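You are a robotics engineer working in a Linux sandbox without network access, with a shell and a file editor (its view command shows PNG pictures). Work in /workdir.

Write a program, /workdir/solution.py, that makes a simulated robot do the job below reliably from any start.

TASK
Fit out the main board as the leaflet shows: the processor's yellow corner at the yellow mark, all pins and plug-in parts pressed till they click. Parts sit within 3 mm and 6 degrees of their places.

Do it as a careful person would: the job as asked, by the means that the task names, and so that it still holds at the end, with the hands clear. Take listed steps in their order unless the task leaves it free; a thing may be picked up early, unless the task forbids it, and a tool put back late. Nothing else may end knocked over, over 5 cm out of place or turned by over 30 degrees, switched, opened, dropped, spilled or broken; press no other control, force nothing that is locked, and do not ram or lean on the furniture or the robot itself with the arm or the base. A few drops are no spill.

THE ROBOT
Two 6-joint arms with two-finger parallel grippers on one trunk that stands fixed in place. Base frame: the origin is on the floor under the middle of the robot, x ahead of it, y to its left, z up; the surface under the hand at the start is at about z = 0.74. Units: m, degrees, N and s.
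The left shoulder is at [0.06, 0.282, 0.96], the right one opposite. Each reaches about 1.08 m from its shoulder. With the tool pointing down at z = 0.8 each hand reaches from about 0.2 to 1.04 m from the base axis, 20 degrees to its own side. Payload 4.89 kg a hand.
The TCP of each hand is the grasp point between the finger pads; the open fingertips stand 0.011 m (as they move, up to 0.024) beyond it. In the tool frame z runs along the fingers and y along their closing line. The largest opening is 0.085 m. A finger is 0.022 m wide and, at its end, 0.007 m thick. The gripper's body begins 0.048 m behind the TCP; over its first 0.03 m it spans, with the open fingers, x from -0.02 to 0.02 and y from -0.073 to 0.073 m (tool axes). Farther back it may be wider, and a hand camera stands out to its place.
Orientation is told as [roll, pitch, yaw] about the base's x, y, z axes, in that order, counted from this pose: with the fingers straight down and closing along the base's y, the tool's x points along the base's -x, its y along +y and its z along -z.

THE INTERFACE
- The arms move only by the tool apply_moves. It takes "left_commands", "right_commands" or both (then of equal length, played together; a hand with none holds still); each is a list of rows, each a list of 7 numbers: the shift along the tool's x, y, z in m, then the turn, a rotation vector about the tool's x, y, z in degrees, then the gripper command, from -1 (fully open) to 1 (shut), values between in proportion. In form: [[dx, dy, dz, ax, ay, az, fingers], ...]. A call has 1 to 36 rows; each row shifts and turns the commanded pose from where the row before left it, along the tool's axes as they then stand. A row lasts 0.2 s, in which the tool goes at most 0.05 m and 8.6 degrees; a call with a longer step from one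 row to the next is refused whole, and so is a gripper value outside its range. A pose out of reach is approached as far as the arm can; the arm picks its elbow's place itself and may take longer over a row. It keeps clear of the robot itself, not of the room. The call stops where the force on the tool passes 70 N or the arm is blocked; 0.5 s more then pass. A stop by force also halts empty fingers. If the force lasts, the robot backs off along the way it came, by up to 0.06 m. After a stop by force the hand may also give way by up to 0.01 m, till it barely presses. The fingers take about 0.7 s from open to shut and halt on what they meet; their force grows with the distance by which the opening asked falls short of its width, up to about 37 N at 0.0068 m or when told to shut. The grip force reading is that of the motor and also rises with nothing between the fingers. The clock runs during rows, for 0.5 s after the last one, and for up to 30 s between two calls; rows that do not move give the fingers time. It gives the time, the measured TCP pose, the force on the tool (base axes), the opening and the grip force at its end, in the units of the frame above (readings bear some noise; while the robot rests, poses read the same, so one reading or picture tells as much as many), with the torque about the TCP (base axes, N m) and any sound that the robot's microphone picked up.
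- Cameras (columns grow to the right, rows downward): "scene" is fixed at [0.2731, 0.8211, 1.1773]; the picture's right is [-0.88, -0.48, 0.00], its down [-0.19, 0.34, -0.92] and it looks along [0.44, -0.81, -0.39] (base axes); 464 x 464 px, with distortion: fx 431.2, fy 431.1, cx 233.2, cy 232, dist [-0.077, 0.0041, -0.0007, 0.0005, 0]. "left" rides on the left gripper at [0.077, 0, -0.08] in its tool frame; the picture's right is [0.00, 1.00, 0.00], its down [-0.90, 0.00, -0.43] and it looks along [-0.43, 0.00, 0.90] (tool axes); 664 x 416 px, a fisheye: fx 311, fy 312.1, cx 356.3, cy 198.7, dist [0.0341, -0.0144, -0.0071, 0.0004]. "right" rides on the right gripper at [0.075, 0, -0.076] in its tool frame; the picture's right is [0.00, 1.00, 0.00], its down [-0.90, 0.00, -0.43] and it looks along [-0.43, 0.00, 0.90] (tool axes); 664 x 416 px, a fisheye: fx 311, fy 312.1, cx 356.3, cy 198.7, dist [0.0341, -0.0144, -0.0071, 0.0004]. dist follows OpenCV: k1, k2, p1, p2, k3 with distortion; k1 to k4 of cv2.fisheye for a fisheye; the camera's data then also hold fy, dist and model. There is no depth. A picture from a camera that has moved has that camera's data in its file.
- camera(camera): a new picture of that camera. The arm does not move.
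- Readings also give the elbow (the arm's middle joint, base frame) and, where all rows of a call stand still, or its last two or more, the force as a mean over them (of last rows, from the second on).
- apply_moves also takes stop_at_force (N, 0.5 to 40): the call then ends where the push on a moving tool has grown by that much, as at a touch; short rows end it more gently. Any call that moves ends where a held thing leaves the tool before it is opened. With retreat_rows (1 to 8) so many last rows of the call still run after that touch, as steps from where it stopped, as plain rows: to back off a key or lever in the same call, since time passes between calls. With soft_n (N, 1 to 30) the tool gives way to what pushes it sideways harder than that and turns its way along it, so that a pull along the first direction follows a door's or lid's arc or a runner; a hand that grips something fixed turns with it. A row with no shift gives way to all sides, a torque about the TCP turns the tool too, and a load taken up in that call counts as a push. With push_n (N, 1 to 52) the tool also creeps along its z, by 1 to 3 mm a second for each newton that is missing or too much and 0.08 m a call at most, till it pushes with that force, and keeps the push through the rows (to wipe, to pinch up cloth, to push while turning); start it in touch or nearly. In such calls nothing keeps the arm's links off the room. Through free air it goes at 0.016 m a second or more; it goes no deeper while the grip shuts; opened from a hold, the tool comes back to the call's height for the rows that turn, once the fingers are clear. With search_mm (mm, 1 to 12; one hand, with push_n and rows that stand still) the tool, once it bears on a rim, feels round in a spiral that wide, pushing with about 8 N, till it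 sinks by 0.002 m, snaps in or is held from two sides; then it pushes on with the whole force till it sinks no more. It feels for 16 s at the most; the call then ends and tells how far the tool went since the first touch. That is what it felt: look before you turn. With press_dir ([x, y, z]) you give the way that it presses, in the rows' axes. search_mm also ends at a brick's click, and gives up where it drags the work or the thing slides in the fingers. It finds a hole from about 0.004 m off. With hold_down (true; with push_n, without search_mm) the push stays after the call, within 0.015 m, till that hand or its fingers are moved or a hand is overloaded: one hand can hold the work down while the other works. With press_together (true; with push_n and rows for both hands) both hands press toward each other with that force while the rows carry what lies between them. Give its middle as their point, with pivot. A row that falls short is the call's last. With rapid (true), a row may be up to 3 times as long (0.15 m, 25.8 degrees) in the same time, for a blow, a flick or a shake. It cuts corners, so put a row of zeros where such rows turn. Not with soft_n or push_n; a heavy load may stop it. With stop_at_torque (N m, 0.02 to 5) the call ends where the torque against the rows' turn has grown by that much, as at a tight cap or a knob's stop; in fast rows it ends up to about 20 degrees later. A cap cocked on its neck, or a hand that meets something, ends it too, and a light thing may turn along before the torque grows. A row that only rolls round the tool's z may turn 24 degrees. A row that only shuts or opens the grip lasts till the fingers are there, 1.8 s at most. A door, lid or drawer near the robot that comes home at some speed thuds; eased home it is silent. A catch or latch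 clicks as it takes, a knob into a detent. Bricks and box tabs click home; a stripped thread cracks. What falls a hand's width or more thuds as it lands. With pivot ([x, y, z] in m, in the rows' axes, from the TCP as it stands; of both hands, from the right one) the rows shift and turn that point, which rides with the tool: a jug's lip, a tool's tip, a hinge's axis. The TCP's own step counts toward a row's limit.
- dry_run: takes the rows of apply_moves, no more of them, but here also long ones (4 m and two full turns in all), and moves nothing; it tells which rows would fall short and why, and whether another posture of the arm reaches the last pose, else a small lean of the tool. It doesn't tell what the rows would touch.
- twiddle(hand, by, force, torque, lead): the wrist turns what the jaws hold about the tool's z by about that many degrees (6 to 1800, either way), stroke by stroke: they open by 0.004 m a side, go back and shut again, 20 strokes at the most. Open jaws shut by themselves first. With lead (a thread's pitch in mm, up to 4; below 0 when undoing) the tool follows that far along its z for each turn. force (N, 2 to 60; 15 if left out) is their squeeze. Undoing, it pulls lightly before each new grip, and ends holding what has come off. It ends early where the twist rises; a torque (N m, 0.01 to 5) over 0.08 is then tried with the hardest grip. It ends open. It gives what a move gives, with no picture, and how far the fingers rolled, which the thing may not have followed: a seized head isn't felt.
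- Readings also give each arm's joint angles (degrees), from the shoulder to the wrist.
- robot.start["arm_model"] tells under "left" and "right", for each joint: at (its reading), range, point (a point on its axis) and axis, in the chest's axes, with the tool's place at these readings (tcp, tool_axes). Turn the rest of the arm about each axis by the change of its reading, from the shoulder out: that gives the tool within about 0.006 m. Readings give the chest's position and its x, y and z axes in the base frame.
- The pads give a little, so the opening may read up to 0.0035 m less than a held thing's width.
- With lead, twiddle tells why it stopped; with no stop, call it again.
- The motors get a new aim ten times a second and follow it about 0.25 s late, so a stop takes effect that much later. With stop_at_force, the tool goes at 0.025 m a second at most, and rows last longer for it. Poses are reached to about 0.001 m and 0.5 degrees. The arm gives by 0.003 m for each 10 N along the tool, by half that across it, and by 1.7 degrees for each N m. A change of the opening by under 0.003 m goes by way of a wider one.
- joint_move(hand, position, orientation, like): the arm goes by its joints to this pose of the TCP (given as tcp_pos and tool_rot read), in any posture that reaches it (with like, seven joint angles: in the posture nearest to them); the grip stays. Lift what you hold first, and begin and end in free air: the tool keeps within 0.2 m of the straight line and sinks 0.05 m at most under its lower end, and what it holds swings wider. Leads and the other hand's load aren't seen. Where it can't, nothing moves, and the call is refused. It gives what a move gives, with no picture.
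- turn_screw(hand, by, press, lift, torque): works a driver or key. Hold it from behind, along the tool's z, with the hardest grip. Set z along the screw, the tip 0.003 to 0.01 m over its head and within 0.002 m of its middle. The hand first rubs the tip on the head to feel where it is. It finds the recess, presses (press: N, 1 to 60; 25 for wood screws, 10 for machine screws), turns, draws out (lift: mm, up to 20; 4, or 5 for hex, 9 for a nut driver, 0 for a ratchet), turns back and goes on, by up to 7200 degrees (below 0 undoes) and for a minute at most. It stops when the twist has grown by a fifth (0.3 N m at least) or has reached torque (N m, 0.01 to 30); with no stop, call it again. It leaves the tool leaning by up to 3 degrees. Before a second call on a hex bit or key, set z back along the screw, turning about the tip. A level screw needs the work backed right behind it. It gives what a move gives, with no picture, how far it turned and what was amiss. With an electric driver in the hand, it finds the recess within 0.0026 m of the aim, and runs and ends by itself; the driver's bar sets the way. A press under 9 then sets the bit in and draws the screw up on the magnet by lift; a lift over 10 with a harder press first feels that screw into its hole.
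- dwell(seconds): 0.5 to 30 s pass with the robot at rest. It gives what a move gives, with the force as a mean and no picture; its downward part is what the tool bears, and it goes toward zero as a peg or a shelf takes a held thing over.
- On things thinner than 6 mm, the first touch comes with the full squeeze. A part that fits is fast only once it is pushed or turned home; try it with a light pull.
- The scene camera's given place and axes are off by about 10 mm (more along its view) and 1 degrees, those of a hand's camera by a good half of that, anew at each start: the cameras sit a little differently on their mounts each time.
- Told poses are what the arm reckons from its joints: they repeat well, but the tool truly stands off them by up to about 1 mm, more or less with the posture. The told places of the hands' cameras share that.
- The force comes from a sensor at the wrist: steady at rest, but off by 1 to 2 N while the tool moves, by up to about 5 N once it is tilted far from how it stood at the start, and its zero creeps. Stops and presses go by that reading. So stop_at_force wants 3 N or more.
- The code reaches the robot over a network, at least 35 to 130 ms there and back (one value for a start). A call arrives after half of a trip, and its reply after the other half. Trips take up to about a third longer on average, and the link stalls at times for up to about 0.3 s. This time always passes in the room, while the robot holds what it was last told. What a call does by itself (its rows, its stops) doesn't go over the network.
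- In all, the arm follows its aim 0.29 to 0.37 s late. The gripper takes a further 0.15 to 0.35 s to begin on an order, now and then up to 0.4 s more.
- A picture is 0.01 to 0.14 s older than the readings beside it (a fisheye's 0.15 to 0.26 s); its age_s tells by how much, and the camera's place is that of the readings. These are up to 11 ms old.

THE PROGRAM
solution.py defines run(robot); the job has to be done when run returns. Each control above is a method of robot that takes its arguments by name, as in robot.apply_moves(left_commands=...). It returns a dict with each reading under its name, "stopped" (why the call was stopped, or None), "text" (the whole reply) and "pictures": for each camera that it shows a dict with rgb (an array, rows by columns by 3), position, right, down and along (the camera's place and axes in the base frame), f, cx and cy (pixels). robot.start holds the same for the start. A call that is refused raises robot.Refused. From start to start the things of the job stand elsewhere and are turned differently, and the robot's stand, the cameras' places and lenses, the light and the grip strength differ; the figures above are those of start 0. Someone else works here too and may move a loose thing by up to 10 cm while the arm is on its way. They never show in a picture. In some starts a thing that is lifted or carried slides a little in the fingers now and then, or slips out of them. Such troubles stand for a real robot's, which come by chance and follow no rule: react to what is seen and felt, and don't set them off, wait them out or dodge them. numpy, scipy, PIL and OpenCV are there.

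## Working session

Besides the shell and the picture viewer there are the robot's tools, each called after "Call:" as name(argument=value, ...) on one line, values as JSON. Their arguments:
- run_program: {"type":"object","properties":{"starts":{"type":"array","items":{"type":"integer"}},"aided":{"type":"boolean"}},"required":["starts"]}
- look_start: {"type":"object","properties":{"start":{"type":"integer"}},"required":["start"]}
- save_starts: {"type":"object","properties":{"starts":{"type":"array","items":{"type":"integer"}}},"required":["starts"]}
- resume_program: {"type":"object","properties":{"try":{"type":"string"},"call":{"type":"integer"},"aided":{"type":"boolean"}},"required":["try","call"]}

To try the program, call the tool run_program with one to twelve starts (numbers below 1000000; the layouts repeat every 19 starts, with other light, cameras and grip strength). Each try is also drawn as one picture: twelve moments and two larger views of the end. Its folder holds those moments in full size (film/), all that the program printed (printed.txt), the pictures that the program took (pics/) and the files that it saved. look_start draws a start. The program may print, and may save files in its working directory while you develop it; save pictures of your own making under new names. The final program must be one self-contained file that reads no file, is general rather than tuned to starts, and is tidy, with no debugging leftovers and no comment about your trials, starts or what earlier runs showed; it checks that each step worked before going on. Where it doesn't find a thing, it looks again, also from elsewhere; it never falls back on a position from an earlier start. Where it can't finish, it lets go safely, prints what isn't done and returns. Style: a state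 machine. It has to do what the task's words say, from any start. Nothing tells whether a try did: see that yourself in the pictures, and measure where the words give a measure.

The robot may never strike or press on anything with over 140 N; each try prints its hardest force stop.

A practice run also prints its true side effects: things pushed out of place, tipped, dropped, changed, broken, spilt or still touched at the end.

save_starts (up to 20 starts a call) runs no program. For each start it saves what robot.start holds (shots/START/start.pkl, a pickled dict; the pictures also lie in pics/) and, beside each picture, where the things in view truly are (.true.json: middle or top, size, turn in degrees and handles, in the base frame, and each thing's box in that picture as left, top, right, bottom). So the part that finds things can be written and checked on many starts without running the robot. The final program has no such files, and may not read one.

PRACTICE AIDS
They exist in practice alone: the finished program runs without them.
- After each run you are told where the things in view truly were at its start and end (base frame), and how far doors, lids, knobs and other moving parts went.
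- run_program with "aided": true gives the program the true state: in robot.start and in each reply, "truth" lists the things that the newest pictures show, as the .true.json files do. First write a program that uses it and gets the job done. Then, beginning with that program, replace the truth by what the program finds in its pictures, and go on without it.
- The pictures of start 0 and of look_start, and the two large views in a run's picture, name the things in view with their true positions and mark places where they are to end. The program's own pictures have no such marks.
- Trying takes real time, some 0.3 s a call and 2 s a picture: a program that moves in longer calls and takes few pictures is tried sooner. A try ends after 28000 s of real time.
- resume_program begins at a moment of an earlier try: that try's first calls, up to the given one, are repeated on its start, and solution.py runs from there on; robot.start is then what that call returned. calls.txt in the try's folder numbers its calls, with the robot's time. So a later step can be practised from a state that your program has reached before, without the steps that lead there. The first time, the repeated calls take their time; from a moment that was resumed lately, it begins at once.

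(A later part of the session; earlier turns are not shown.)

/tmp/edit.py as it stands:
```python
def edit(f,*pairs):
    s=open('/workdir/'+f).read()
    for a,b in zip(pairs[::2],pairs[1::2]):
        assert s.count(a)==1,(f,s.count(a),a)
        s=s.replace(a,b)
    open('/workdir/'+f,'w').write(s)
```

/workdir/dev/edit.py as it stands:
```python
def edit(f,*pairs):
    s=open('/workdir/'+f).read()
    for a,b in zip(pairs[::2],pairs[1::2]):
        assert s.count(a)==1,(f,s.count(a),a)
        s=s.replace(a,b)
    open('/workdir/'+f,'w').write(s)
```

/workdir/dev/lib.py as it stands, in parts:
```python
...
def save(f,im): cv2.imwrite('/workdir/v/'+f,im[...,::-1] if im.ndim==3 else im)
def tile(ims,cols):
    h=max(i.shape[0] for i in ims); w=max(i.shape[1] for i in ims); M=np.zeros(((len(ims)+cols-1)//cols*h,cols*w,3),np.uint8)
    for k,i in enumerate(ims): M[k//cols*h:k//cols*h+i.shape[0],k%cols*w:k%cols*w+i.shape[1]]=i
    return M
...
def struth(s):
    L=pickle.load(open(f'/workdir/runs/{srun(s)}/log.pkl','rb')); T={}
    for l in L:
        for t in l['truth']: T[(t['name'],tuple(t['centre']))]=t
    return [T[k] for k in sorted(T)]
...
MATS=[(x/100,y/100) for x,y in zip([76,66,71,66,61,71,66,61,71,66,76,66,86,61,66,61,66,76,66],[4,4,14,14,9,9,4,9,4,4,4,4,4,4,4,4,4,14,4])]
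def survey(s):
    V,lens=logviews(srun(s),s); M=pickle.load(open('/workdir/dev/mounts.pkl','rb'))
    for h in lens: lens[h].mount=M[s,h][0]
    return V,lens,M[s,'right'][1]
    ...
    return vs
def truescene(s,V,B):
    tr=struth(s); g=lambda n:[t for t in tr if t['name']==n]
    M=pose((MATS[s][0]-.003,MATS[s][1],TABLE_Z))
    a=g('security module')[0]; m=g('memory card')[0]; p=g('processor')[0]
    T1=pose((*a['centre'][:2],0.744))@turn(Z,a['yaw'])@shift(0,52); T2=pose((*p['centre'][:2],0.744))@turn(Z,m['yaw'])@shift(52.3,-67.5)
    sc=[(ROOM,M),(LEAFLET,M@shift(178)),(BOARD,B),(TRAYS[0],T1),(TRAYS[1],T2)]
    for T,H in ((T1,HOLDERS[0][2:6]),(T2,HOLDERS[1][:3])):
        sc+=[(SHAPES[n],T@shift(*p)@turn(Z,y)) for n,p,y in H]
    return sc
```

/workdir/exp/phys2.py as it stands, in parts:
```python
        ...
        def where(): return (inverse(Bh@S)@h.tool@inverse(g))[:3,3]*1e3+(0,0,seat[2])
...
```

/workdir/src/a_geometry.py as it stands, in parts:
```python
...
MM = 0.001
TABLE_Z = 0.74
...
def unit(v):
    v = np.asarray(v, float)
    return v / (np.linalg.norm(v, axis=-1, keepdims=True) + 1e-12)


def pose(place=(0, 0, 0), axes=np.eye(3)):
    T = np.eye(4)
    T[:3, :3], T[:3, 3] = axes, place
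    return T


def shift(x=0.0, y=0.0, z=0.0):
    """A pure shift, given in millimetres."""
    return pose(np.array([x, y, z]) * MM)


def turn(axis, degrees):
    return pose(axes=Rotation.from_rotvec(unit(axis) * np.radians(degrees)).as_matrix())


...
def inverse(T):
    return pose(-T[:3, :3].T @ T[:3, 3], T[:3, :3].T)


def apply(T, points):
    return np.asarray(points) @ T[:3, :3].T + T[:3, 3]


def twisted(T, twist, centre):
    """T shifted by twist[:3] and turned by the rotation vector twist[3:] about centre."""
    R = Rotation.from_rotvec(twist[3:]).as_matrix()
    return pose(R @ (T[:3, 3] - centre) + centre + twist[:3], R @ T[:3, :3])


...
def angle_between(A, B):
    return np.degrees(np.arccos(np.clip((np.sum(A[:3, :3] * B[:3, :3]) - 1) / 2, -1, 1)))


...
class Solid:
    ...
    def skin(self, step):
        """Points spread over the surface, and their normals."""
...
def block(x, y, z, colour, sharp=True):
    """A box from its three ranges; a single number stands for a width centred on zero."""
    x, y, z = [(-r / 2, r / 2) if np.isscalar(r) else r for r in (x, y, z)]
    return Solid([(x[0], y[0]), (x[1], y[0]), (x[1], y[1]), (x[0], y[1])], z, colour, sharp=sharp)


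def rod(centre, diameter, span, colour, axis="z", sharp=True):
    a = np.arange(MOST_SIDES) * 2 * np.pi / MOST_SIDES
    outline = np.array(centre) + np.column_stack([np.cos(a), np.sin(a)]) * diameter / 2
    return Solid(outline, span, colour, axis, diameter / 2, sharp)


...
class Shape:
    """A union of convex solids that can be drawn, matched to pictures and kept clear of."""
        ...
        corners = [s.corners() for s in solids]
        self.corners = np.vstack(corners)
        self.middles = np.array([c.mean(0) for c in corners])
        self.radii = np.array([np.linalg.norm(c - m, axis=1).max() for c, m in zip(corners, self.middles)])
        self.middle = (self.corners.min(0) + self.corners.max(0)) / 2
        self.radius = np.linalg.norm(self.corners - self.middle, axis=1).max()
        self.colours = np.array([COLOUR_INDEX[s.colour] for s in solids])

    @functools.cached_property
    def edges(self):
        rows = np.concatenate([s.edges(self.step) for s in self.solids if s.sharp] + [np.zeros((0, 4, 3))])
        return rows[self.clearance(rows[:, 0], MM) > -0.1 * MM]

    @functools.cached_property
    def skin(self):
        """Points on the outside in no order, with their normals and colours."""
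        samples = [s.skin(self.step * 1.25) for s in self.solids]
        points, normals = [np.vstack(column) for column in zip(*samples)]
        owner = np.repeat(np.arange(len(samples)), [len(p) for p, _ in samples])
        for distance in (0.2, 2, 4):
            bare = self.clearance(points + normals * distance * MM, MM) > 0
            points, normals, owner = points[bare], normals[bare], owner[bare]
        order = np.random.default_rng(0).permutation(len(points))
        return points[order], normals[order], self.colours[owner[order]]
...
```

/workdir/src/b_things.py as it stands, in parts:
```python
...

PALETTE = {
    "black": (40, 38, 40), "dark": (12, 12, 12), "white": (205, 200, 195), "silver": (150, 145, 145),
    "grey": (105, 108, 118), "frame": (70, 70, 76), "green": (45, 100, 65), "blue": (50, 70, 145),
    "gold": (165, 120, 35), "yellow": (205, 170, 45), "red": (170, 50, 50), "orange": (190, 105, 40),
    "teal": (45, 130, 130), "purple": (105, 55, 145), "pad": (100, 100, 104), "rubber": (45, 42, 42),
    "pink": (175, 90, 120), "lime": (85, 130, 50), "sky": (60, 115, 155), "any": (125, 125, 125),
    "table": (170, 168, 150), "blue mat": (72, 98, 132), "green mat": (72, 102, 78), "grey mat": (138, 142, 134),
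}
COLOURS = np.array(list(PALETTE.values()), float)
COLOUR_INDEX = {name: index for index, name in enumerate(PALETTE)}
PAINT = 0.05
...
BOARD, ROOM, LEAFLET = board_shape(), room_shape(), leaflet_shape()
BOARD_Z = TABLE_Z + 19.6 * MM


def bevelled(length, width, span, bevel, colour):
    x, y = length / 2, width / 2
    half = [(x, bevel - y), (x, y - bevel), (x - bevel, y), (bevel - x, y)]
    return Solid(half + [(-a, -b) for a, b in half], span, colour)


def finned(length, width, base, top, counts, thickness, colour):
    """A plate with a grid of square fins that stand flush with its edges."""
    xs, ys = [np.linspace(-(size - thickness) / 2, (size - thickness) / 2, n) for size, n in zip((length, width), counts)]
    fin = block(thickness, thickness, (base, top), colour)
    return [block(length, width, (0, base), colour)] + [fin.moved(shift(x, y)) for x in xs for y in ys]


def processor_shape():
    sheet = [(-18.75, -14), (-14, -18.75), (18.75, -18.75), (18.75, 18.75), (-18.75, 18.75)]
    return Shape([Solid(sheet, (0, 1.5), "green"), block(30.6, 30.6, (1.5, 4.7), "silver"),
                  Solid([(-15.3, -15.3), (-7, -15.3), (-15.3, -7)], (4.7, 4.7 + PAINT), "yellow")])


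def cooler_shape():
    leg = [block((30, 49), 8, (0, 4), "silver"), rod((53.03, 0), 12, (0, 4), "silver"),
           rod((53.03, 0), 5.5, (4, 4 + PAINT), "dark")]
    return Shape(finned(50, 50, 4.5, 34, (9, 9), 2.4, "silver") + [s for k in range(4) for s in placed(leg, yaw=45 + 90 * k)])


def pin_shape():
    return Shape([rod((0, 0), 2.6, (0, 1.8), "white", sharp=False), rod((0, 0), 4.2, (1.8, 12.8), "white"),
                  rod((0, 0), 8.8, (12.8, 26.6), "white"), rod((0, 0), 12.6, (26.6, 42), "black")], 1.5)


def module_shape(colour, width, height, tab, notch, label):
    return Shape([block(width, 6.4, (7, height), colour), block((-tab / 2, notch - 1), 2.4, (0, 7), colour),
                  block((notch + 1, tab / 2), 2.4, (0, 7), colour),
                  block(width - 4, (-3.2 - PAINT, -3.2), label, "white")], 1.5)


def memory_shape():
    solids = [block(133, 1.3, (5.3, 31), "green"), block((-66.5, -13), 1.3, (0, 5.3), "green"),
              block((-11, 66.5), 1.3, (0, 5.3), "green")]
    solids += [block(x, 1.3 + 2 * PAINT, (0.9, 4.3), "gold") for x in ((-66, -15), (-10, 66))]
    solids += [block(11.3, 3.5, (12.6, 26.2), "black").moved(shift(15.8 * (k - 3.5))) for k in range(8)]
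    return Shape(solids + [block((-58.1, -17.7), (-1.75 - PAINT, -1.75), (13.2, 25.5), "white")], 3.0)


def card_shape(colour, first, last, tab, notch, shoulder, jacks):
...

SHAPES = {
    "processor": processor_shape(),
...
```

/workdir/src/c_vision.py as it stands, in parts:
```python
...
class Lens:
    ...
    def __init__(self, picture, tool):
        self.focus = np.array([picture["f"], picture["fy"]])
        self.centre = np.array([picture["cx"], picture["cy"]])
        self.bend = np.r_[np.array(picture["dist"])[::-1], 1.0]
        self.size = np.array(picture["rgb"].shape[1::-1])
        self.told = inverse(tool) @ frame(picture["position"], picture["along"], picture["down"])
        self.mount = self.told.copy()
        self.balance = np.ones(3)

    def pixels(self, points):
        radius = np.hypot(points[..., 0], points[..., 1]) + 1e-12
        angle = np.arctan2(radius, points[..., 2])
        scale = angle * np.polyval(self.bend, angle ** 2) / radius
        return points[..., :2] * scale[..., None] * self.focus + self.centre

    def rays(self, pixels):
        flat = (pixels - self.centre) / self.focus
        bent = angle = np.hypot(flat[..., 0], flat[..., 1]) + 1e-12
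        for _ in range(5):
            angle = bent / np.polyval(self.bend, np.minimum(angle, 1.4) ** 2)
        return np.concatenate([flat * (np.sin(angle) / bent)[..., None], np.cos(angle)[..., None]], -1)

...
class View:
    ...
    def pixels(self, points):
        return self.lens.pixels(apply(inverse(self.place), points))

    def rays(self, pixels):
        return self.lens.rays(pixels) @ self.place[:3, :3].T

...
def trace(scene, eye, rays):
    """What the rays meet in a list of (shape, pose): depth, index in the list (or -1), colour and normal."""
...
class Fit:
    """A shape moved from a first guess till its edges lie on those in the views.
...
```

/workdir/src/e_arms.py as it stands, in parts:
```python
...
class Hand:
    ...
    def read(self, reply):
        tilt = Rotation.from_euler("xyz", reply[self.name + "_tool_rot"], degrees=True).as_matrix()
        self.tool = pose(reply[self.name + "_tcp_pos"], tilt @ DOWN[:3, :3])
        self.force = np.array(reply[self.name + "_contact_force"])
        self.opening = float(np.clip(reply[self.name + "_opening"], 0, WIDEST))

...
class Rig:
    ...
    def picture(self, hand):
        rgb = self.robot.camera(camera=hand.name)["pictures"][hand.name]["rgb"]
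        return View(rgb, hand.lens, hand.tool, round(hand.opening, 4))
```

```bash
cd /workdir && cat > /tmp/e.py <<'E'
exec(open('/workdir/dev/edit.py').read())
s=open('/workdir/src/b_things.py').read()
a=s.index('PALETTE = {'); b=s.index('COLOURS = ')
s=s[:a]+'''PALETTE = {
    "black": (38, 38, 38), "dark": (15, 15, 15), "white": (175, 172, 160), "silver": (135, 130, 124),
    "grey": (84, 84, 84), "frame": (48, 49, 48), "green": (47, 77, 54), "blue": (51, 68, 113),
    "gold": (130, 95, 30), "yellow": (155, 128, 36), "red": (135, 45, 42), "orange": (135, 75, 32),
    "teal": (47, 98, 94), "purple": (86, 57, 109), "pad": (108, 108, 106), "rubber": (33, 33, 32),
    "pink": (150, 80, 100), "lime": (75, 110, 45), "sky": (55, 95, 130), "any": (110, 110, 110),
    "table": (170, 168, 150), "blue mat": (63, 82, 105), "green mat": (60, 81, 66), "grey mat": (118, 123, 116),
}
'''+s[b:]
open('/workdir/src/b_things.py','w').write(s)
E
python3 /tmp/e.py
cat > src/d_finding.py <<'E'


# ---------------------------------------------------------------- what stands where

class Relief:
    """The height of everything in a list of (shape, pose), on a grid over the bench."""

    CELL, CORNER, SIZE = 1.5 * MM, np.array([0.15, -0.75]), np.array([800, 1100])

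    def __init__(self, scene):
        self.maps = {0: np.full(self.SIZE, TABLE_Z, np.float32)}
        for shape, T in scene:
            for solid, planes in zip(shape.solids, shape.planes):
                corners = apply(T, solid.corners())
                if corners[:, 2].max() > TABLE_Z + MM:
                    normals = planes[:, :3] @ T[:3, :3].T
                    self.raise_to(corners, normals, planes[:, 3] + normals @ T[:3, 3])

    def raise_to(self, corners, normals, offsets):
        (i0, j0), (i1, j1) = self.cells(corners.min(0) - self.CELL), self.cells(corners.max(0) + self.CELL)
        x, y = self.CORNER[0] + np.arange(i0, i1 + 1) * self.CELL, self.CORNER[1] + np.arange(j0, j1 + 1) * self.CELL
        offsets = offsets + 0.4 * self.CELL * np.hypot(normals[:, 0], normals[:, 1])
        slack = offsets[:, None, None] - normals[:, 0, None, None] * x[:, None] - normals[:, 1, None, None] * y
        rising = normals[:, 2] > 1e-4
        top = np.minimum((slack[rising] / normals[rising, 2, None, None]).min(0), corners[:, 2].max())
        inside = np.all(slack[~rising] >= normals[~rising, 2, None, None] * top - 1e-6, 0)
        patch = self.maps[0][i0:i1 + 1, j0:j1 + 1]
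        patch[inside] = np.maximum(patch, top)[inside]

    def cells(self, points):
        index = np.clip(np.rint((points[..., :2] - self.CORNER) / self.CELL).astype(int), 0, self.SIZE - 1)
        return index[..., 0], index[..., 1]

    def height(self, points, margin=0):
        """The highest thing within margin cells of each point; with a margin below zero, the lowest."""
        if margin not in self.maps:
            kernel = cv2.getStructuringElement(cv2.MORPH_ELLIPSE if 0 < margin < 8 else cv2.MORPH_RECT,
                                               (2 * abs(margin) + 1,) * 2)
            self.maps[margin] = (cv2.dilate if margin > 0 else cv2.erode)(self.maps[0], kernel)
        return self.maps[margin][self.cells(points)]

    def headroom(self, poses, points, margin):
        """For each pose: how far the lowest of its points is above whatever is under it."""
        moved = carried(poses, points)
        return np.min(moved[..., 2] - self.height(moved, margin), -1)


def carried(poses, points):
    return points @ poses[..., :3, :3].swapaxes(-1, -2) + poses[..., None, :3, 3]


# ---------------------------------------------------------------- finding things by their colours

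TONE_AXES = np.array([[1 / 3, 1 / 3, 1 / 3], [1, -1, 0], [0.5, 0.5, -1]], np.float32)
TONE_LOW, TONE_STEP, TONE_COUNT = np.array([2.3, -1.0, -0.9]), np.array([0.11, 0.04, 0.04]), np.array([30, 60, 64])


def tones(rgb):
    """Brightness and two measures of hue, on which a change of light acts as a shift."""
    return np.log(rgb + np.float32(10)) @ TONE_AXES.T


def likelihood_table():
    """The log likelihood of each tone, for each colour of the palette."""
    grid = TONE_LOW + np.indices(TONE_COUNT).reshape(3, -1).T * TONE_STEP
    rows = []
    for name, colour in zip(PALETTE, COLOURS):
        brighter, darker = SHADING.get(name, (0.25, 0.45))
        miss, hue = grid - tones(colour), tones(colour)[1:]
        noise = 0.025 + 0.9 / np.exp(grid[:, 0])
        along, across = noise + 0.16 * np.linalg.norm(hue), noise + 0.05 * np.linalg.norm(hue)
        way = unit(hue + 1e-6)
        squares = (miss[:, 0] / np.where(miss[:, 0] > 0, brighter, darker)) ** 2 \
            + (miss[:, 1:] @ way / along) ** 2 + (miss[:, 1:] @ (way[::-1] * (1, -1)) / across) ** 2
        rows.append(np.log(np.exp(-squares / 2) * (name != "any") / ((brighter + darker) * along * across) + 1.0))
    return np.array(rows, np.float32)


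LIKELIHOOD = likelihood_table()
ANY = COLOUR_INDEX["any"]


class Evidence:
    """Tells for a view how much better a colour explains a pixel than the things already known do."""

    STRIDE = 3

    def __init__(self, view, scene):
        self.view, self.camera = view, inverse(view.place)
        self.grid = np.dstack(np.meshgrid(*[np.arange(1.0, size, self.STRIDE) for size in view.lens.size]))
        self.depth = np.where(view.lens.shows(self.grid), np.inf, 0)
        self.colour = np.full(self.depth.shape, ANY, np.uint8)
        self.rays = view.rays(self.grid).reshape(-1, 3)
        self.paint(view.hands)
        self.open = cv2.erode(np.isinf(self.depth).astype(np.uint8), np.ones((5, 5))) > 0
        self.paint(scene)
        rgb = cv2.GaussianBlur(view.rgb.astype(np.float32), (0, 0), 0.7)
        known = self.open & (self.colour != ANY)
        self.gain = self.balance(rgb[1::self.STRIDE, 1::self.STRIDE][known], COLOURS[self.colour[known]])
        level = np.clip(np.rint((tones(rgb / self.gain) - TONE_LOW) / TONE_STEP), 0, TONE_COUNT - 1).astype(np.int32)
        self.tone = np.ravel_multi_index(tuple(level.transpose(2, 0, 1)), TONE_COUNT).astype(np.int32)
        self.explain([])

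    @staticmethod
    def balance(seen, expected):
        """The gain of each channel, from the pixels that have about the expected hue."""
        ratio = np.vstack([np.log((seen + 10) / (expected + 10)), np.zeros(3)])
        gain = np.zeros(3)
        for width in (0.25, 0.12, 0.08):
            miss = np.linalg.norm((ratio - gain) @ TONE_AXES.T / (5, 1, 1), axis=1)
            gain = np.median(ratio[miss <= max(width, miss.min())], 0)
        return np.exp(gain).astype(np.float32)

    def paint(self, scene):
        depth, _, colour, _ = [a.reshape(self.depth.shape + a.shape[1:]) for a in trace(scene, self.view.eye, self.rays)]
        nearer = depth < self.depth
        self.depth[nearer], self.colour[nearer] = depth[nearer], colour[nearer]

    def enlarged(self, image):
        rows, columns = self.tone.shape
        return np.repeat(np.repeat(image, self.STRIDE, 0), self.STRIDE, 1)[:rows, :columns]

    def explain(self, scene):
        """Counts these things among the known ones."""
        self.paint(scene)
        kernel = np.ones((3, 3))
        nearby = (self.colour, cv2.erode(self.colour, kernel), cv2.dilate(self.colour, kernel))
        self.known = np.max([LIKELIHOOD[self.enlarged(colour), self.tone] for colour in nearby], 0)
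        self.most = np.where(cv2.dilate((self.colour == ANY).astype(np.uint8), kernel), 0.3, 3.0).astype(np.float32)
        self.front = np.where(self.open, self.depth + 4 * MM, 0).astype(np.float32)

    def weigh(self, seen, colours):
        """For points in the camera's frame: the evidence for their colours, and whether they are in plain view."""
        pixel = np.clip(np.rint(self.view.lens.pixels(seen)).astype(np.int32), 0, self.view.lens.size - 3)
        fine = pixel[..., 1], pixel[..., 0]
        coarse = fine[0] // self.STRIDE, fine[1] // self.STRIDE
        gain = np.clip(LIKELIHOOD[colours, self.tone[fine]] - self.known[fine], -2.5, self.most[coarse])
        return gain - 0.3, np.einsum("...k,...k", seen, seen) < self.front[coarse] ** 2

    def shows(self, point):
        return self.weigh(apply(self.camera, point + 10 * MM * Z), ANY)[1]


def support(evidence, shape, poses, count):
    """For each pose of a shape: the evidence summed over its surface in view, and the size of that surface."""
    points, normals, colours = [column[:count] for column in shape.skin]
    total, area = 0.0, 1e-9
    for one in evidence:
        local = (one.camera @ poses).astype(np.float32)
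        eye = -np.einsum("nij,ni->nj", local[:, :3, :3], local[:, :3, 3]) - shape.middle
        facing = np.maximum(unit(eye) @ normals.T, 0) * np.minimum(0.25 / np.linalg.norm(eye, axis=1), 1.5)[:, None]
        gain, visible = one.weigh(carried(local, points.astype(np.float32)), colours)
        total = total + np.sum(facing * np.where(visible, gain, -0.1), 1)
        area = area + np.sum(facing * visible, 1)
    return total / len(points), area / len(points)


def likely_places(shape, evidence, relief, centre, reach, count):
    """The places near centre where the colours of a shape stand out most."""
    step = max(3 * MM, shape.radius / 8)
    axes = [np.arange(middle - half, middle + half, step) for middle, half in zip(centre, reach)]
    grid = np.stack(np.meshgrid(*axes, [0.0], indexing="ij"), -1)[:, :, 0]
    grid[..., 2] = relief.height(grid, -6) + min(np.ptp(shape.corners, axis=0).min() * 0.7, 0.02)
    share = np.bincount(shape.skin[2]) / len(shape.skin[2])
    total, views = np.zeros(grid.shape[:2]), np.full(grid.shape[:2], 0.5)
    for one in evidence:
        gain, visible = one.weigh(apply(one.camera, grid).astype(np.float32), np.nonzero(share > 0.15)[0][:, None, None])
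        total, views = total + np.maximum(gain.max(0), -0.3) * visible, views + visible
    total = cv2.GaussianBlur(total / views, (0, 0), 0.35 * shape.radius / step)
    width = int(shape.radius / step / 2) * 2 + 3
    peaks = (total == cv2.dilate(total, np.ones((width, width)))) & (total > -0.1)
    return grid[peaks][np.argsort(-total[peaks])[:count]]


def settled(shape, poses, relief):
    """The poses, lifted where they would sink into what they lie on."""
    poses[:, 2, 3] -= np.minimum(relief.headroom(poses, shape.tips, -6) + MM, 0)
    return poses


def climb(shape, poses, evidence, relief, flat, random):
    """Improves each pose by trying random steps from it."""
    count, tries = len(poses), 28
    scale = np.r_[np.array([1, 1, 0 if flat else 0.8]) * (0.002 + shape.radius / 10), np.radians([8 * (not flat)] * 2 + [9])]
    for size, detail in zip(np.geomspace(1, 0.15, 12), np.geomspace(120, 400, 12).astype(int)):
        steps = random.normal(size=(count, tries, 6)) * scale * size * (random.random((count, tries, 6)) < 0.6)
        steps[:, 0] = 0
        tried = np.tile(np.eye(4), (count, tries, 1, 1))
        tried[..., :3, :3] = Rotation.from_rotvec(steps[..., 3:].reshape(-1, 3)).as_matrix().reshape(count, tries, 3, 3) \
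            @ poses[:, None, :3, :3]
        tried[..., :3, 3] = carried(poses, shape.middle[None]) + steps[..., :3] - tried[..., :3, :3] @ shape.middle
        tried = tried.reshape(-1, 4, 4) if flat else settled(shape, tried.reshape(-1, 4, 4), relief)
        scores = support(evidence, shape, tried, detail)[0].reshape(count, tries)
        poses = tried.reshape(count, tries, 4, 4)[np.arange(count), scores.argmax(1)]
    return poses


def poses_at(shape, place, rests, evidence, relief, random):
    """For each way that a shape can lie, the two poses near a place that look best."""
    best = []
    for rest in rests:
        tried = np.repeat(YAWS @ rest, 7, 0)
        offsets = random.normal(size=(len(tried), 3)) * shape.radius * 0.22 * (1, 1, 0)
        tried[:, :3, 3] = place + offsets - tried[:, :3, :3] @ shape.middle
        tried[:, 2, 3] -= relief.headroom(tried, shape.tips, -6)
        scores = support(evidence, shape, tried, 110)[0]
        first = scores.argmax()
        apart = np.einsum("nij,ij->n", tried[:, :3, :3], tried[first, :3, :3]) < 1 + 2 * np.cos(np.radians(60))
        best += [(scores[k], tried[k]) for k in (first, np.where(apart, scores, -np.inf).argmax())]
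    return [T for _, T in sorted(best, key=lambda pair: -pair[0])]


YAWS = np.array([turn(Z, yaw) for yaw in range(0, 360, 15)])
E
cat > /tmp/e.py <<'E'
exec(open('/workdir/dev/edit.py').read())
edit('src/b_things.py','''COLOURS = np''','''# How much brighter and how much darker a surface may look, as natural logarithms.
SHADING = {"silver": (0.3, 0.8), "gold": (0.35, 0.7), "black": (0.35, 0.5), "white": (0.2, 0.35), "grey": (0.15, 0.4),
           "table": (0.12, 0.35), "blue mat": (0.15, 0.4), "green mat": (0.12, 0.4), "grey mat": (0.15, 0.4)}
COLOURS = np''')
edit('src/a_geometry.py','''    @functools.cached_property
    def cloud''','''    @functools.cached_property
    def tips(self):
        """The corners that stand out farthest."""
        directions = np.random.default_rng(0).normal(size=(3, 200))
        return self.corners[np.unique((self.corners @ directions).argmax(0))]

    @functools.cached_property
    def cloud''')
edit('src/c_vision.py','''        scale = angle * np.polyval(self.bend, angle ** 2) / radius
        return points[..., :2] * scale[..., None] * self.focus + self.centre
''','''        scale = angle * self.stretch(angle) / radius
        return np.stack([points[..., k] * scale * float(self.focus[k]) + float(self.centre[k]) for k in (0, 1)], -1)

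    def stretch(self, angle):
        square = np.minimum(angle, 1.4) ** 2
        return 1 + square * (self.bend[0] + square * (self.bend[1] + square * (self.bend[2] + square * self.bend[3])))
''','''bent / np.polyval(self.bend, np.minimum(angle, 1.4) ** 2)''','''bent / self.stretch(angle)''',
'''np.r_[np.array(picture["dist"])[::-1], 1.0]''','''[float(k) for k in picture["dist"]]''')
E
python3 /tmp/e.py; cat > /tmp/a.py <<'E'
exec(open('/workdir/dev/lib.py').read())
s=1
V,lens,B=survey(s); sc=truescene(s,V,B)
t=time.time(); R=Relief(sc); print(time.time()-t)
ims=[]
for v in (V[2],V[9]):
    t=time.time(); e=Evidence(v,sc); print(time.time()-t,e.gain)
    ims.append(v.rgb)
    def ev(n): return np.clip(LIKELIHOOD[COLOUR_INDEX[n],e.tone]-e.known,-2.5,e.enlarged(e.most))*e.enlarged(e.open)
    for tri_ in (('red','gold','blue'),('white','silver','black')):
        ims.append(np.dstack([np.clip(ev(n)*80,0,255) for n in tri_]).astype(np.uint8))
save('o.png',tile(ims,3))
E
python3 /tmp/a.py
```

```text
0.036871910095214844Traceback (most recent call last):
  File "/tmp/a.py", line 7, in <module>
    t=time.time(); e=Evidence(v,sc); print(time.time()-t,e.gain)
                     ~~~~~~~~^^^^^^
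  File "/workdir/src/d_finding.py", line 102, in __init__
    self.explain([])
    ~~~~~~~~~~~~^^^^
  File "/workdir/src/d_finding.py", line 128, in explain
    self.known = np.max([LIKELIHOOD[self.enlarged(colour), self.tone] for colour in nearby], 0)
                         ~~~~~~~~~~^^^^^^^^^^^^^^^^^^^^^^^^^^^^^^^^^^
IndexError: shape mismatch: indexing arrays could not be broadcast together with shapes (416,663) (416,664) 
```

View /workdir/v/o.png

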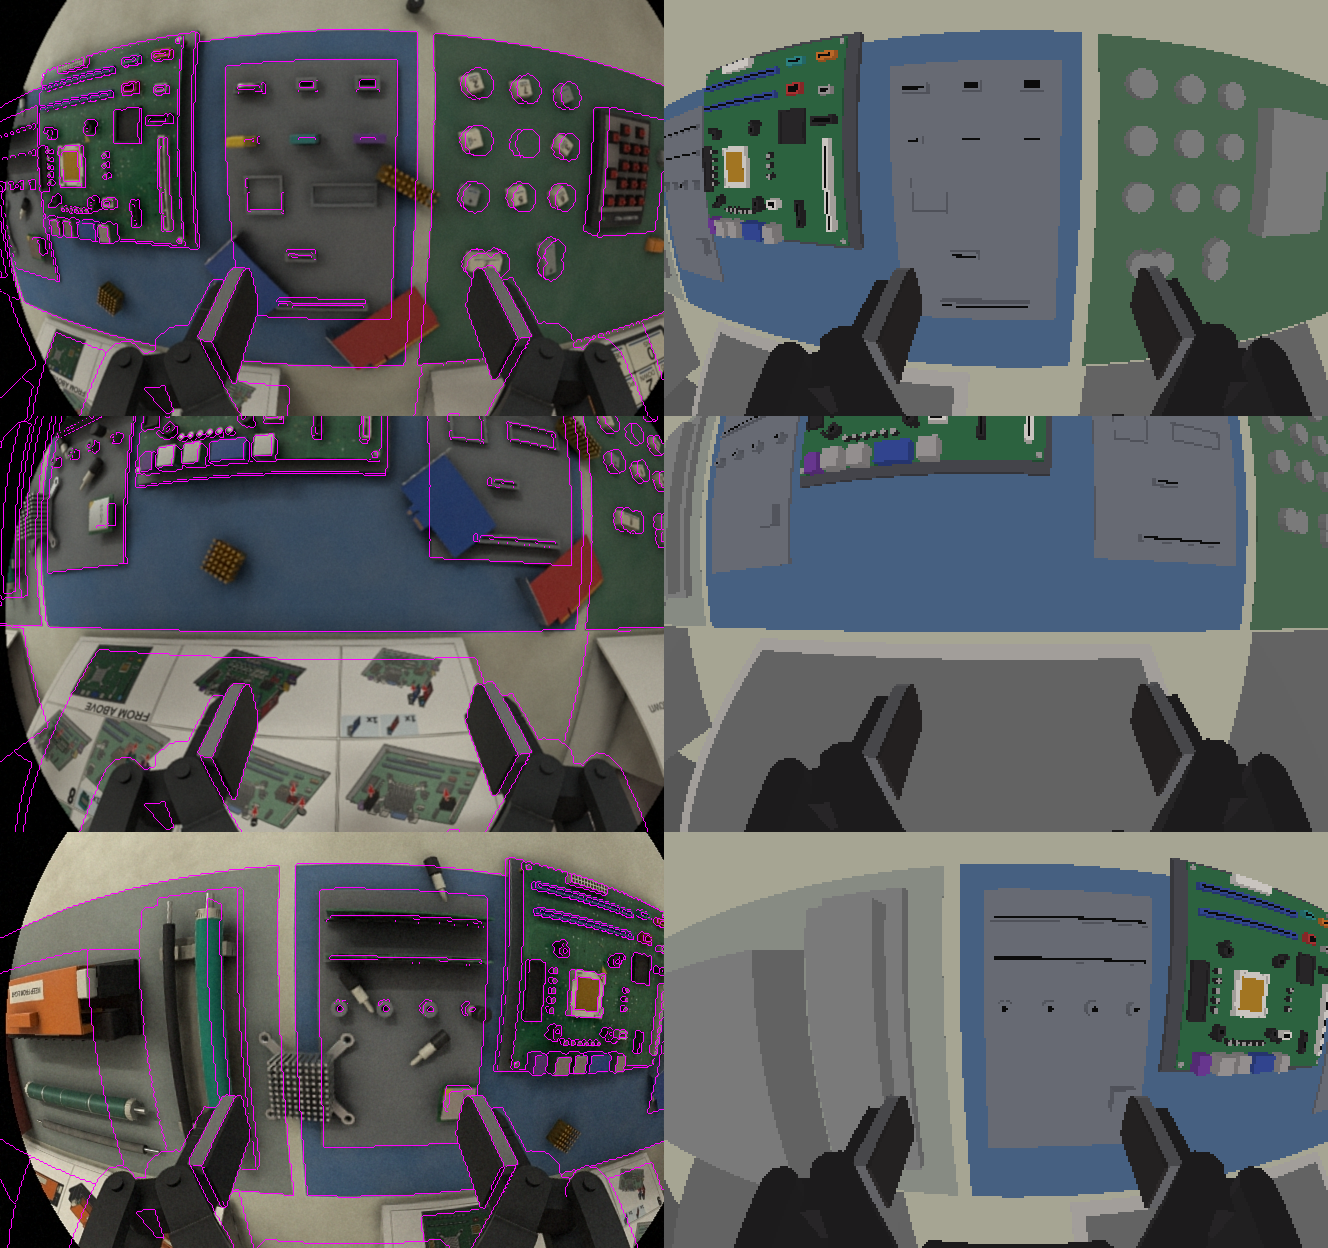

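```bash
cd /workdir && cat > /tmp/e.py <<'E'
exec(open('/workdir/dev/edit.py').read())
edit('src/d_finding.py','''        self.grid = np.dstack(np.meshgrid(*[np.arange(1.0, size, self.STRIDE) for size in view.lens.size]))
        self.depth = np.where(view.lens.shows(self.grid), np.inf, 0)''','''        width, height = view.lens.size // self.STRIDE * self.STRIDE
        grid = np.dstack(np.meshgrid(np.arange(1.0, width, self.STRIDE), np.arange(1.0, height, self.STRIDE)))
        self.depth = np.where(view.lens.shows(grid), np.inf, 0)''','view.rays(self.grid)','view.rays(grid)',
'view.rgb.astype(np.float32), (0, 0), 0.7)','view.rgb[:height, :width].astype(np.float32), (0, 0), 0.7)',
'''        rows, columns = self.tone.shape
        return np.repeat(np.repeat(image, self.STRIDE, 0), self.STRIDE, 1)[:rows, :columns]''','''        return np.repeat(np.repeat(image, self.STRIDE, 0), self.STRIDE, 1)''',
'self.view.lens.size - 3)','self.view.lens.size - 4)')
E
python3 /tmp/e.py; python3 /tmp/a.py
```

```text
0.035361528396606445
0.16492009162902832 [0.87 0.86 0.84]
0.16016268730163574 [0.95 0.93 0.89]
```

View /workdir/v/o.png

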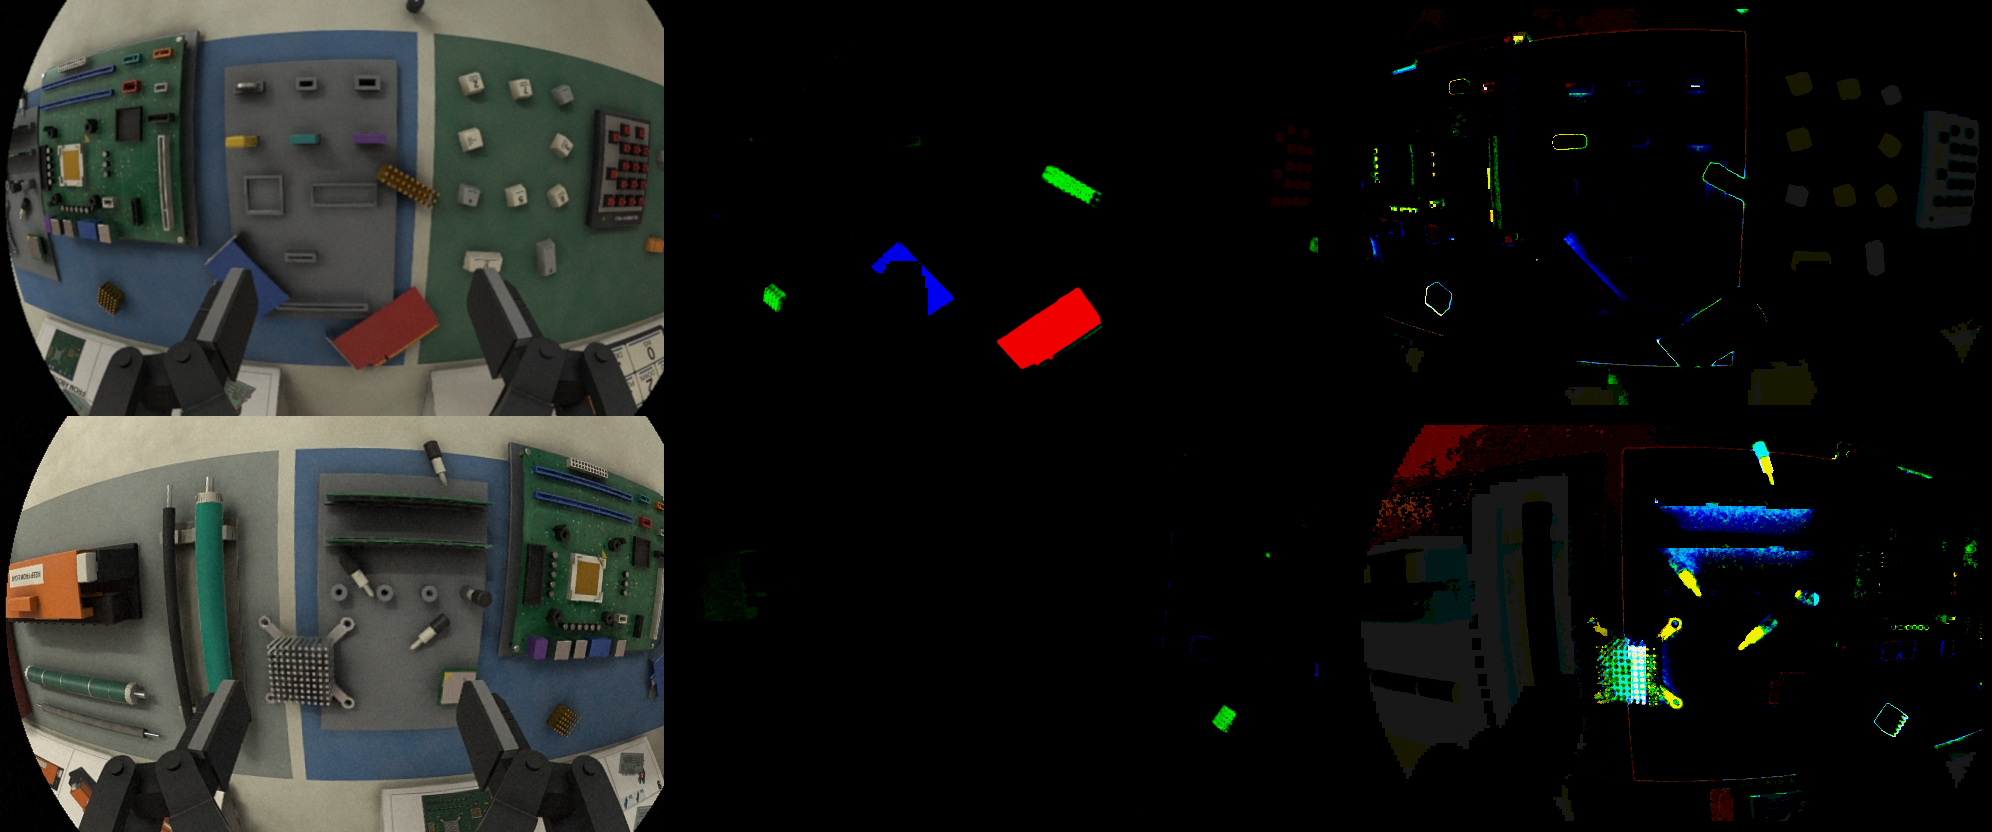

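```bash
cd /workdir && cat > /tmp/e.py <<'E'
exec(open('/workdir/dev/edit.py').read())
s=open('/workdir/src/b_things.py').read()
a=s.index('SHAPES = {')
s=s[:a]+'''class Kind:
    """A sort of thing.

    turns: how many turns about its z axis look and fit the same.
    rests: the axes that may point up when it lies about; capitals stand for the negative ones.
    rim: the height in mm of the board's features that its foot has to enter.
    push: the force in N that makes it click, or 0 where it is only laid down.
    """

    def __init__(self, name, shape, turns=1, rests="z", rim=0.0, push=0.0):
        self.name, self.shape, self.rim, self.push = name, shape, rim * MM, push
        self.twins = [turn(Z, 360 * k / turns) for k in range(turns)]
        ups = {"x": turn(Y, -90), "X": turn(Y, 90), "y": turn(X, 90), "Y": turn(X, -90), "z": np.eye(4), "Z": turn(X, 180)}
        self.rests = [ups[letter] for letter in rests]

    def gap(self, A, B):
        """How far apart two poses are, in metres and in degrees."""
        middles = carried(np.array([A, B]), self.shape.middle[None])
        return np.linalg.norm(middles[0] - middles[1]), min(angle_between(A @ twin, B) for twin in self.twins)


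PARTS = {kind.name: kind for kind in [
    Kind("sound card", card_shape("red", -41, 57, 80, 24, 9, [(13, 16, (15 + 12.3 * k, 26 + 12.3 * k), shade)
                                                              for k, shade in enumerate(("pink", "lime", "sky"))]),
         1, "zxXyZ", 9.3, 20),
    Kind("network card", card_shape("blue", -45, 29, 20, 4.5, 9, [(13, 16, (16, 34.3), "silver")]), 1, "zxXYZ", 8.8, 20),
    Kind("memory card", memory_shape(), 1, "zyY", 6, 20),
    Kind("processor", processor_shape(), 1, "zZ", 8),
    Kind("boot stick", Shape([block(9, 2.6, (0, 7), "silver"), bevelled(16, 8, (7, 40), 1.2, "yellow")], 1.5),
         2, "zxyZ", 7.6, 20),
    Kind("disk module", module_shape("purple", 24, 40, 14, 3, (25.5, 35)), 1, "zxXyY", 7.1, 20),
    Kind("security module", module_shape("teal", 20, 28, 16, -3, (14.5, 24)), 1, "zxXyY", 7.1, 20),
    Kind("narrow heat sink", Shape(finned(14, 50, 5, 22, (3, 10), 2.4, "gold")), 2, "zxZ", 4.6, 20),
    Kind("square heat sink", Shape(finned(28, 28, 5, 20, (6, 6), 2.4, "gold")), 4, "zxZ", 4.6, 20),
    Kind("switch", Shape([block(12.9, 5.2, (0, 8), "black"), block(19.6, 13.8, (8, 21.6), "red"),
                          rod((0, 0), 9, (21.6, 23.5), "silver")], 1.5), 2, "zxyZ", 8.2, 20),
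    Kind("cooler", cooler_shape(), 4, "zZx", 15),
    Kind("push pin", pin_shape(), 12, "zxZ", 14, 28),
    Kind("coin cell", Shape([rod((0, 10), 20, (-1.6, 1.6), "silver", "y")], 1.5), 2, "zy", 10.3, 20),
    Kind("buzzer", Shape([block(10, 4, (0, 8), "black"), rod((0, 0), 13.6, (8, 21.3), "black"),
                          rod((0, 0), 3, (21.3, 21.3 + PAINT), "silver")], 1.5), 2, "zxyZ", 8.2, 20),
]}
'''
s=s.replace('''BOARD_Z = TABLE_Z + 19.6 * MM
''','''BOARD_Z = TABLE_Z + 19.6 * MM
''')
open('/workdir/src/b_things.py','w').write(s)
edit('src/d_finding.py','''def carried(poses, points):
    return points @ poses[..., :3, :3].swapaxes(-1, -2) + poses[..., None, :3, 3]


''','',
'''YAWS = np.array([turn(Z, yaw) for yaw in range(0, 360, 15)])
''','''def best_placed(evidence, point, count=4):
    """The views that show a point from nearest by."""
    showing = [one for one in evidence if one.shows(point)]
    return sorted(showing, key=lambda one: np.linalg.norm(one.view.eye - point))[:count]


class Sighting:
    """A pose of a thing, fitted to its edges and weighed by its colours."""

    def __init__(self, shape, guess, evidence, scene, slack):
        fit = Fit(shape, guess, [one.view for one in evidence], slack, scene, (5, 3, 2))
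        self.pose, self.score = fit.pose, fit.score
        total, area = support(evidence, shape, fit.pose[None], 1500)
        self.total, self.mean = total[0], total[0] / area[0]


def sightings(kind, evidence, scene, centre, reach, guesses=(), wanted=1, flat=False):
    """Where things of a kind may be within reach of centre: for each place the best poses, the likeliest first."""
    shape, relief, random = kind.shape, Relief(scene), np.random.default_rng(0)
    found = []
    for place in likely_places(shape, evidence, relief, centre, reach, wanted + 5):
        near = best_placed(evidence, place)
        if near:
            poses = np.array(poses_at(shape, place, kind.rests, near, relief, random)[:6])
            poses = climb(shape, poses, near, relief, flat, random)
            totals = support(near, shape, poses, 1500)[0]
            distinct = []
            for k in np.argsort(-totals):
                if totals[k] > 0.6 * totals.max() and all(kind.gap(poses[k], T)[1] > 12 for T in distinct):
                    distinct.append(poses[k])
            found.append((totals.max() / len(near), near, distinct[:4]))
    found = sorted(found, key=lambda entry: -entry[0])[:wanted + 2]
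    slack = (3, 3, 0.2, 0.1, 0.1, 3) if flat else (3, 3, 3, 8, 8, 8)
    groups = [[Sighting(shape, T, near, scene, slack) for T in poses] for _, near, poses in found if poses]
    return groups


YAWS = np.array([turn(Z, yaw) for yaw in range(0, 360, 15)])
''')
edit('src/a_geometry.py','''def twisted(''','''def carried(poses, points):
    """The points as each of several poses places them."""
    return points @ poses[..., :3, :3].swapaxes(-1, -2) + poses[..., None, :3, 3]


def twisted(''')
edit('dev/lib.py',"def truescene","SHAPES={n:k.shape for n,k in PARTS.items()}\ndef truescene")
E
python3 /tmp/e.py; cat > /tmp/a.py <<'E'
exec(open('/workdir/dev/lib.py').read())
for s in map(int,sys.argv[1:]):
    V,lens,B=survey(s); sc=truescene(s,V,B); tr=struth(s)
    t=time.time(); E=[Evidence(v,sc) for v in V[:12]]; print(time.time()-t)
    for n in ('sound card','network card','narrow heat sink','square heat sink','switch','cooler','push pin','buzzer'):
        t=time.time(); k=PARTS[n]; w=4 if n=='push pin' else 1
        G=sightings(k,E,sc,np.array(MATS[s])-(0.06,0),(0.3,0.5),wanted=w)
        print(n,'%.1fs'%(time.time()-t),[(x['centre'],x['tilt']) for x in tr if x['name'].endswith(n)])
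        for g in G: print('   ',apply(g[0].pose,k.shape.middle)*1e3,' | '.join('%.2f %.2f %.2f t%.0f'%(x.score,x.total,x.mean,np.degrees(np.arccos(x.pose[2,2]))) for x in g))
        b=sorted([max(g,key=lambda x:x.score) for g in G],key=lambda x:-x.score)[:w]
        for x in b:
            sc.append((k.shape,x.pose))
            for e in best_placed(E,x.pose[:3,3],12): e.explain(sc[-1:])
E
python3 /tmp/a.py 1
```

```text
1.513340711593628
sound card 1.0s [([0.771, 0.335, 0.742], 90)]
    [770.98 335.53 741.32] 0.65 1.94 1.95 t89 | 0.28 1.78 1.85 t90 | 0.16 1.36 1.35 t85 | 0.27 1.41 1.44 t89
network card 1.5s [([0.713, 0.204, 0.75], 81)]
    [713.46 204.65 749.23] 0.56 2.05 1.81 t80 | 0.43 2.10 1.93 t99 | 0.21 1.60 1.42 t81 | 0.12 1.35 1.20 t87
narrow heat sink 2.3s [([0.625, 0.349, 0.755], 10)]
    [625.01 349.37 754.67] 0.48 1.10 1.44 t9 | 0.41 1.17 1.44 t170 | 0.32 1.26 1.54 t16 | 0.25 1.10 1.31 t38
    [767.17  12.66 753.98] 0.25 0.28 0.32 t10 | 0.23 0.16 0.18 t10
square heat sink 1.7s [([0.759, 0.012, 0.75], 0)]
    [759.33  10.64 750.41] 0.50 1.23 1.25 t3 | 0.50 1.25 1.26 t2 | 0.46 1.13 1.15 t178 | 0.39 1.07 1.13 t40
switch 0.9s []
    [388.07 353.55 751.6 ] 0.66 0.46 1.25 t2 | 0.66 0.47 1.31 t5 | 0.48 0.38 1.04 t177
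cooler 5.9s [([0.683, -0.272, 0.761], 5)]
    [ 689.7  -272.1   764.59] 0.39 0.43 0.40 t6 | 0.34 0.43 0.41 t6
push pin 1.8s [([0.504, -0.155, 0.747], 91), ([0.604, -0.224, 0.751], 90), ([0.618, -0.126, 0.766], 0), ([0.654, -0.161, 0.751], 90)]
    [ 505.14 -155.71  746.77] 0.67 1.64 1.77 t94
    [ 654.32 -163.02  751.  ] 0.60 1.35 1.47 t91
    [ 605.08 -224.56  750.73] 0.54 1.14 1.53 t90
    [ 549.98 -175.84  757.84] 0.08 0.51 0.82 t49 | 0.11 0.43 0.70 t23 | 0.09 0.38 0.57 t19
    [ 577.05 -165.2   750.95] 0.06 -0.02 -0.06 t71 | 0.07 0.05 0.07 t50
buzzer 1.7s []
    [ 552.54 -142.    763.91] 0.09 1.22 1.49 t81 | 0.08 1.21 1.61 t126 | 0.08 1.11 1.60 t91 | 0.08 1.09 1.49 t32
    [ 551.88 -198.64  757.53] 0.11 1.01 1.46 t82 | 0.10 0.85 1.30 t76 | 0.08 0.97 1.46 t71 | 0.10 0.84 1.40 t156
    [ 586.1  -212.28  750.26] 0.08 0.66 1.07 t82 | 0.11 0.54 0.93 t86 | 0.14 0.56 0.90 t96 | 0.14 0.53 0.96 t104
```

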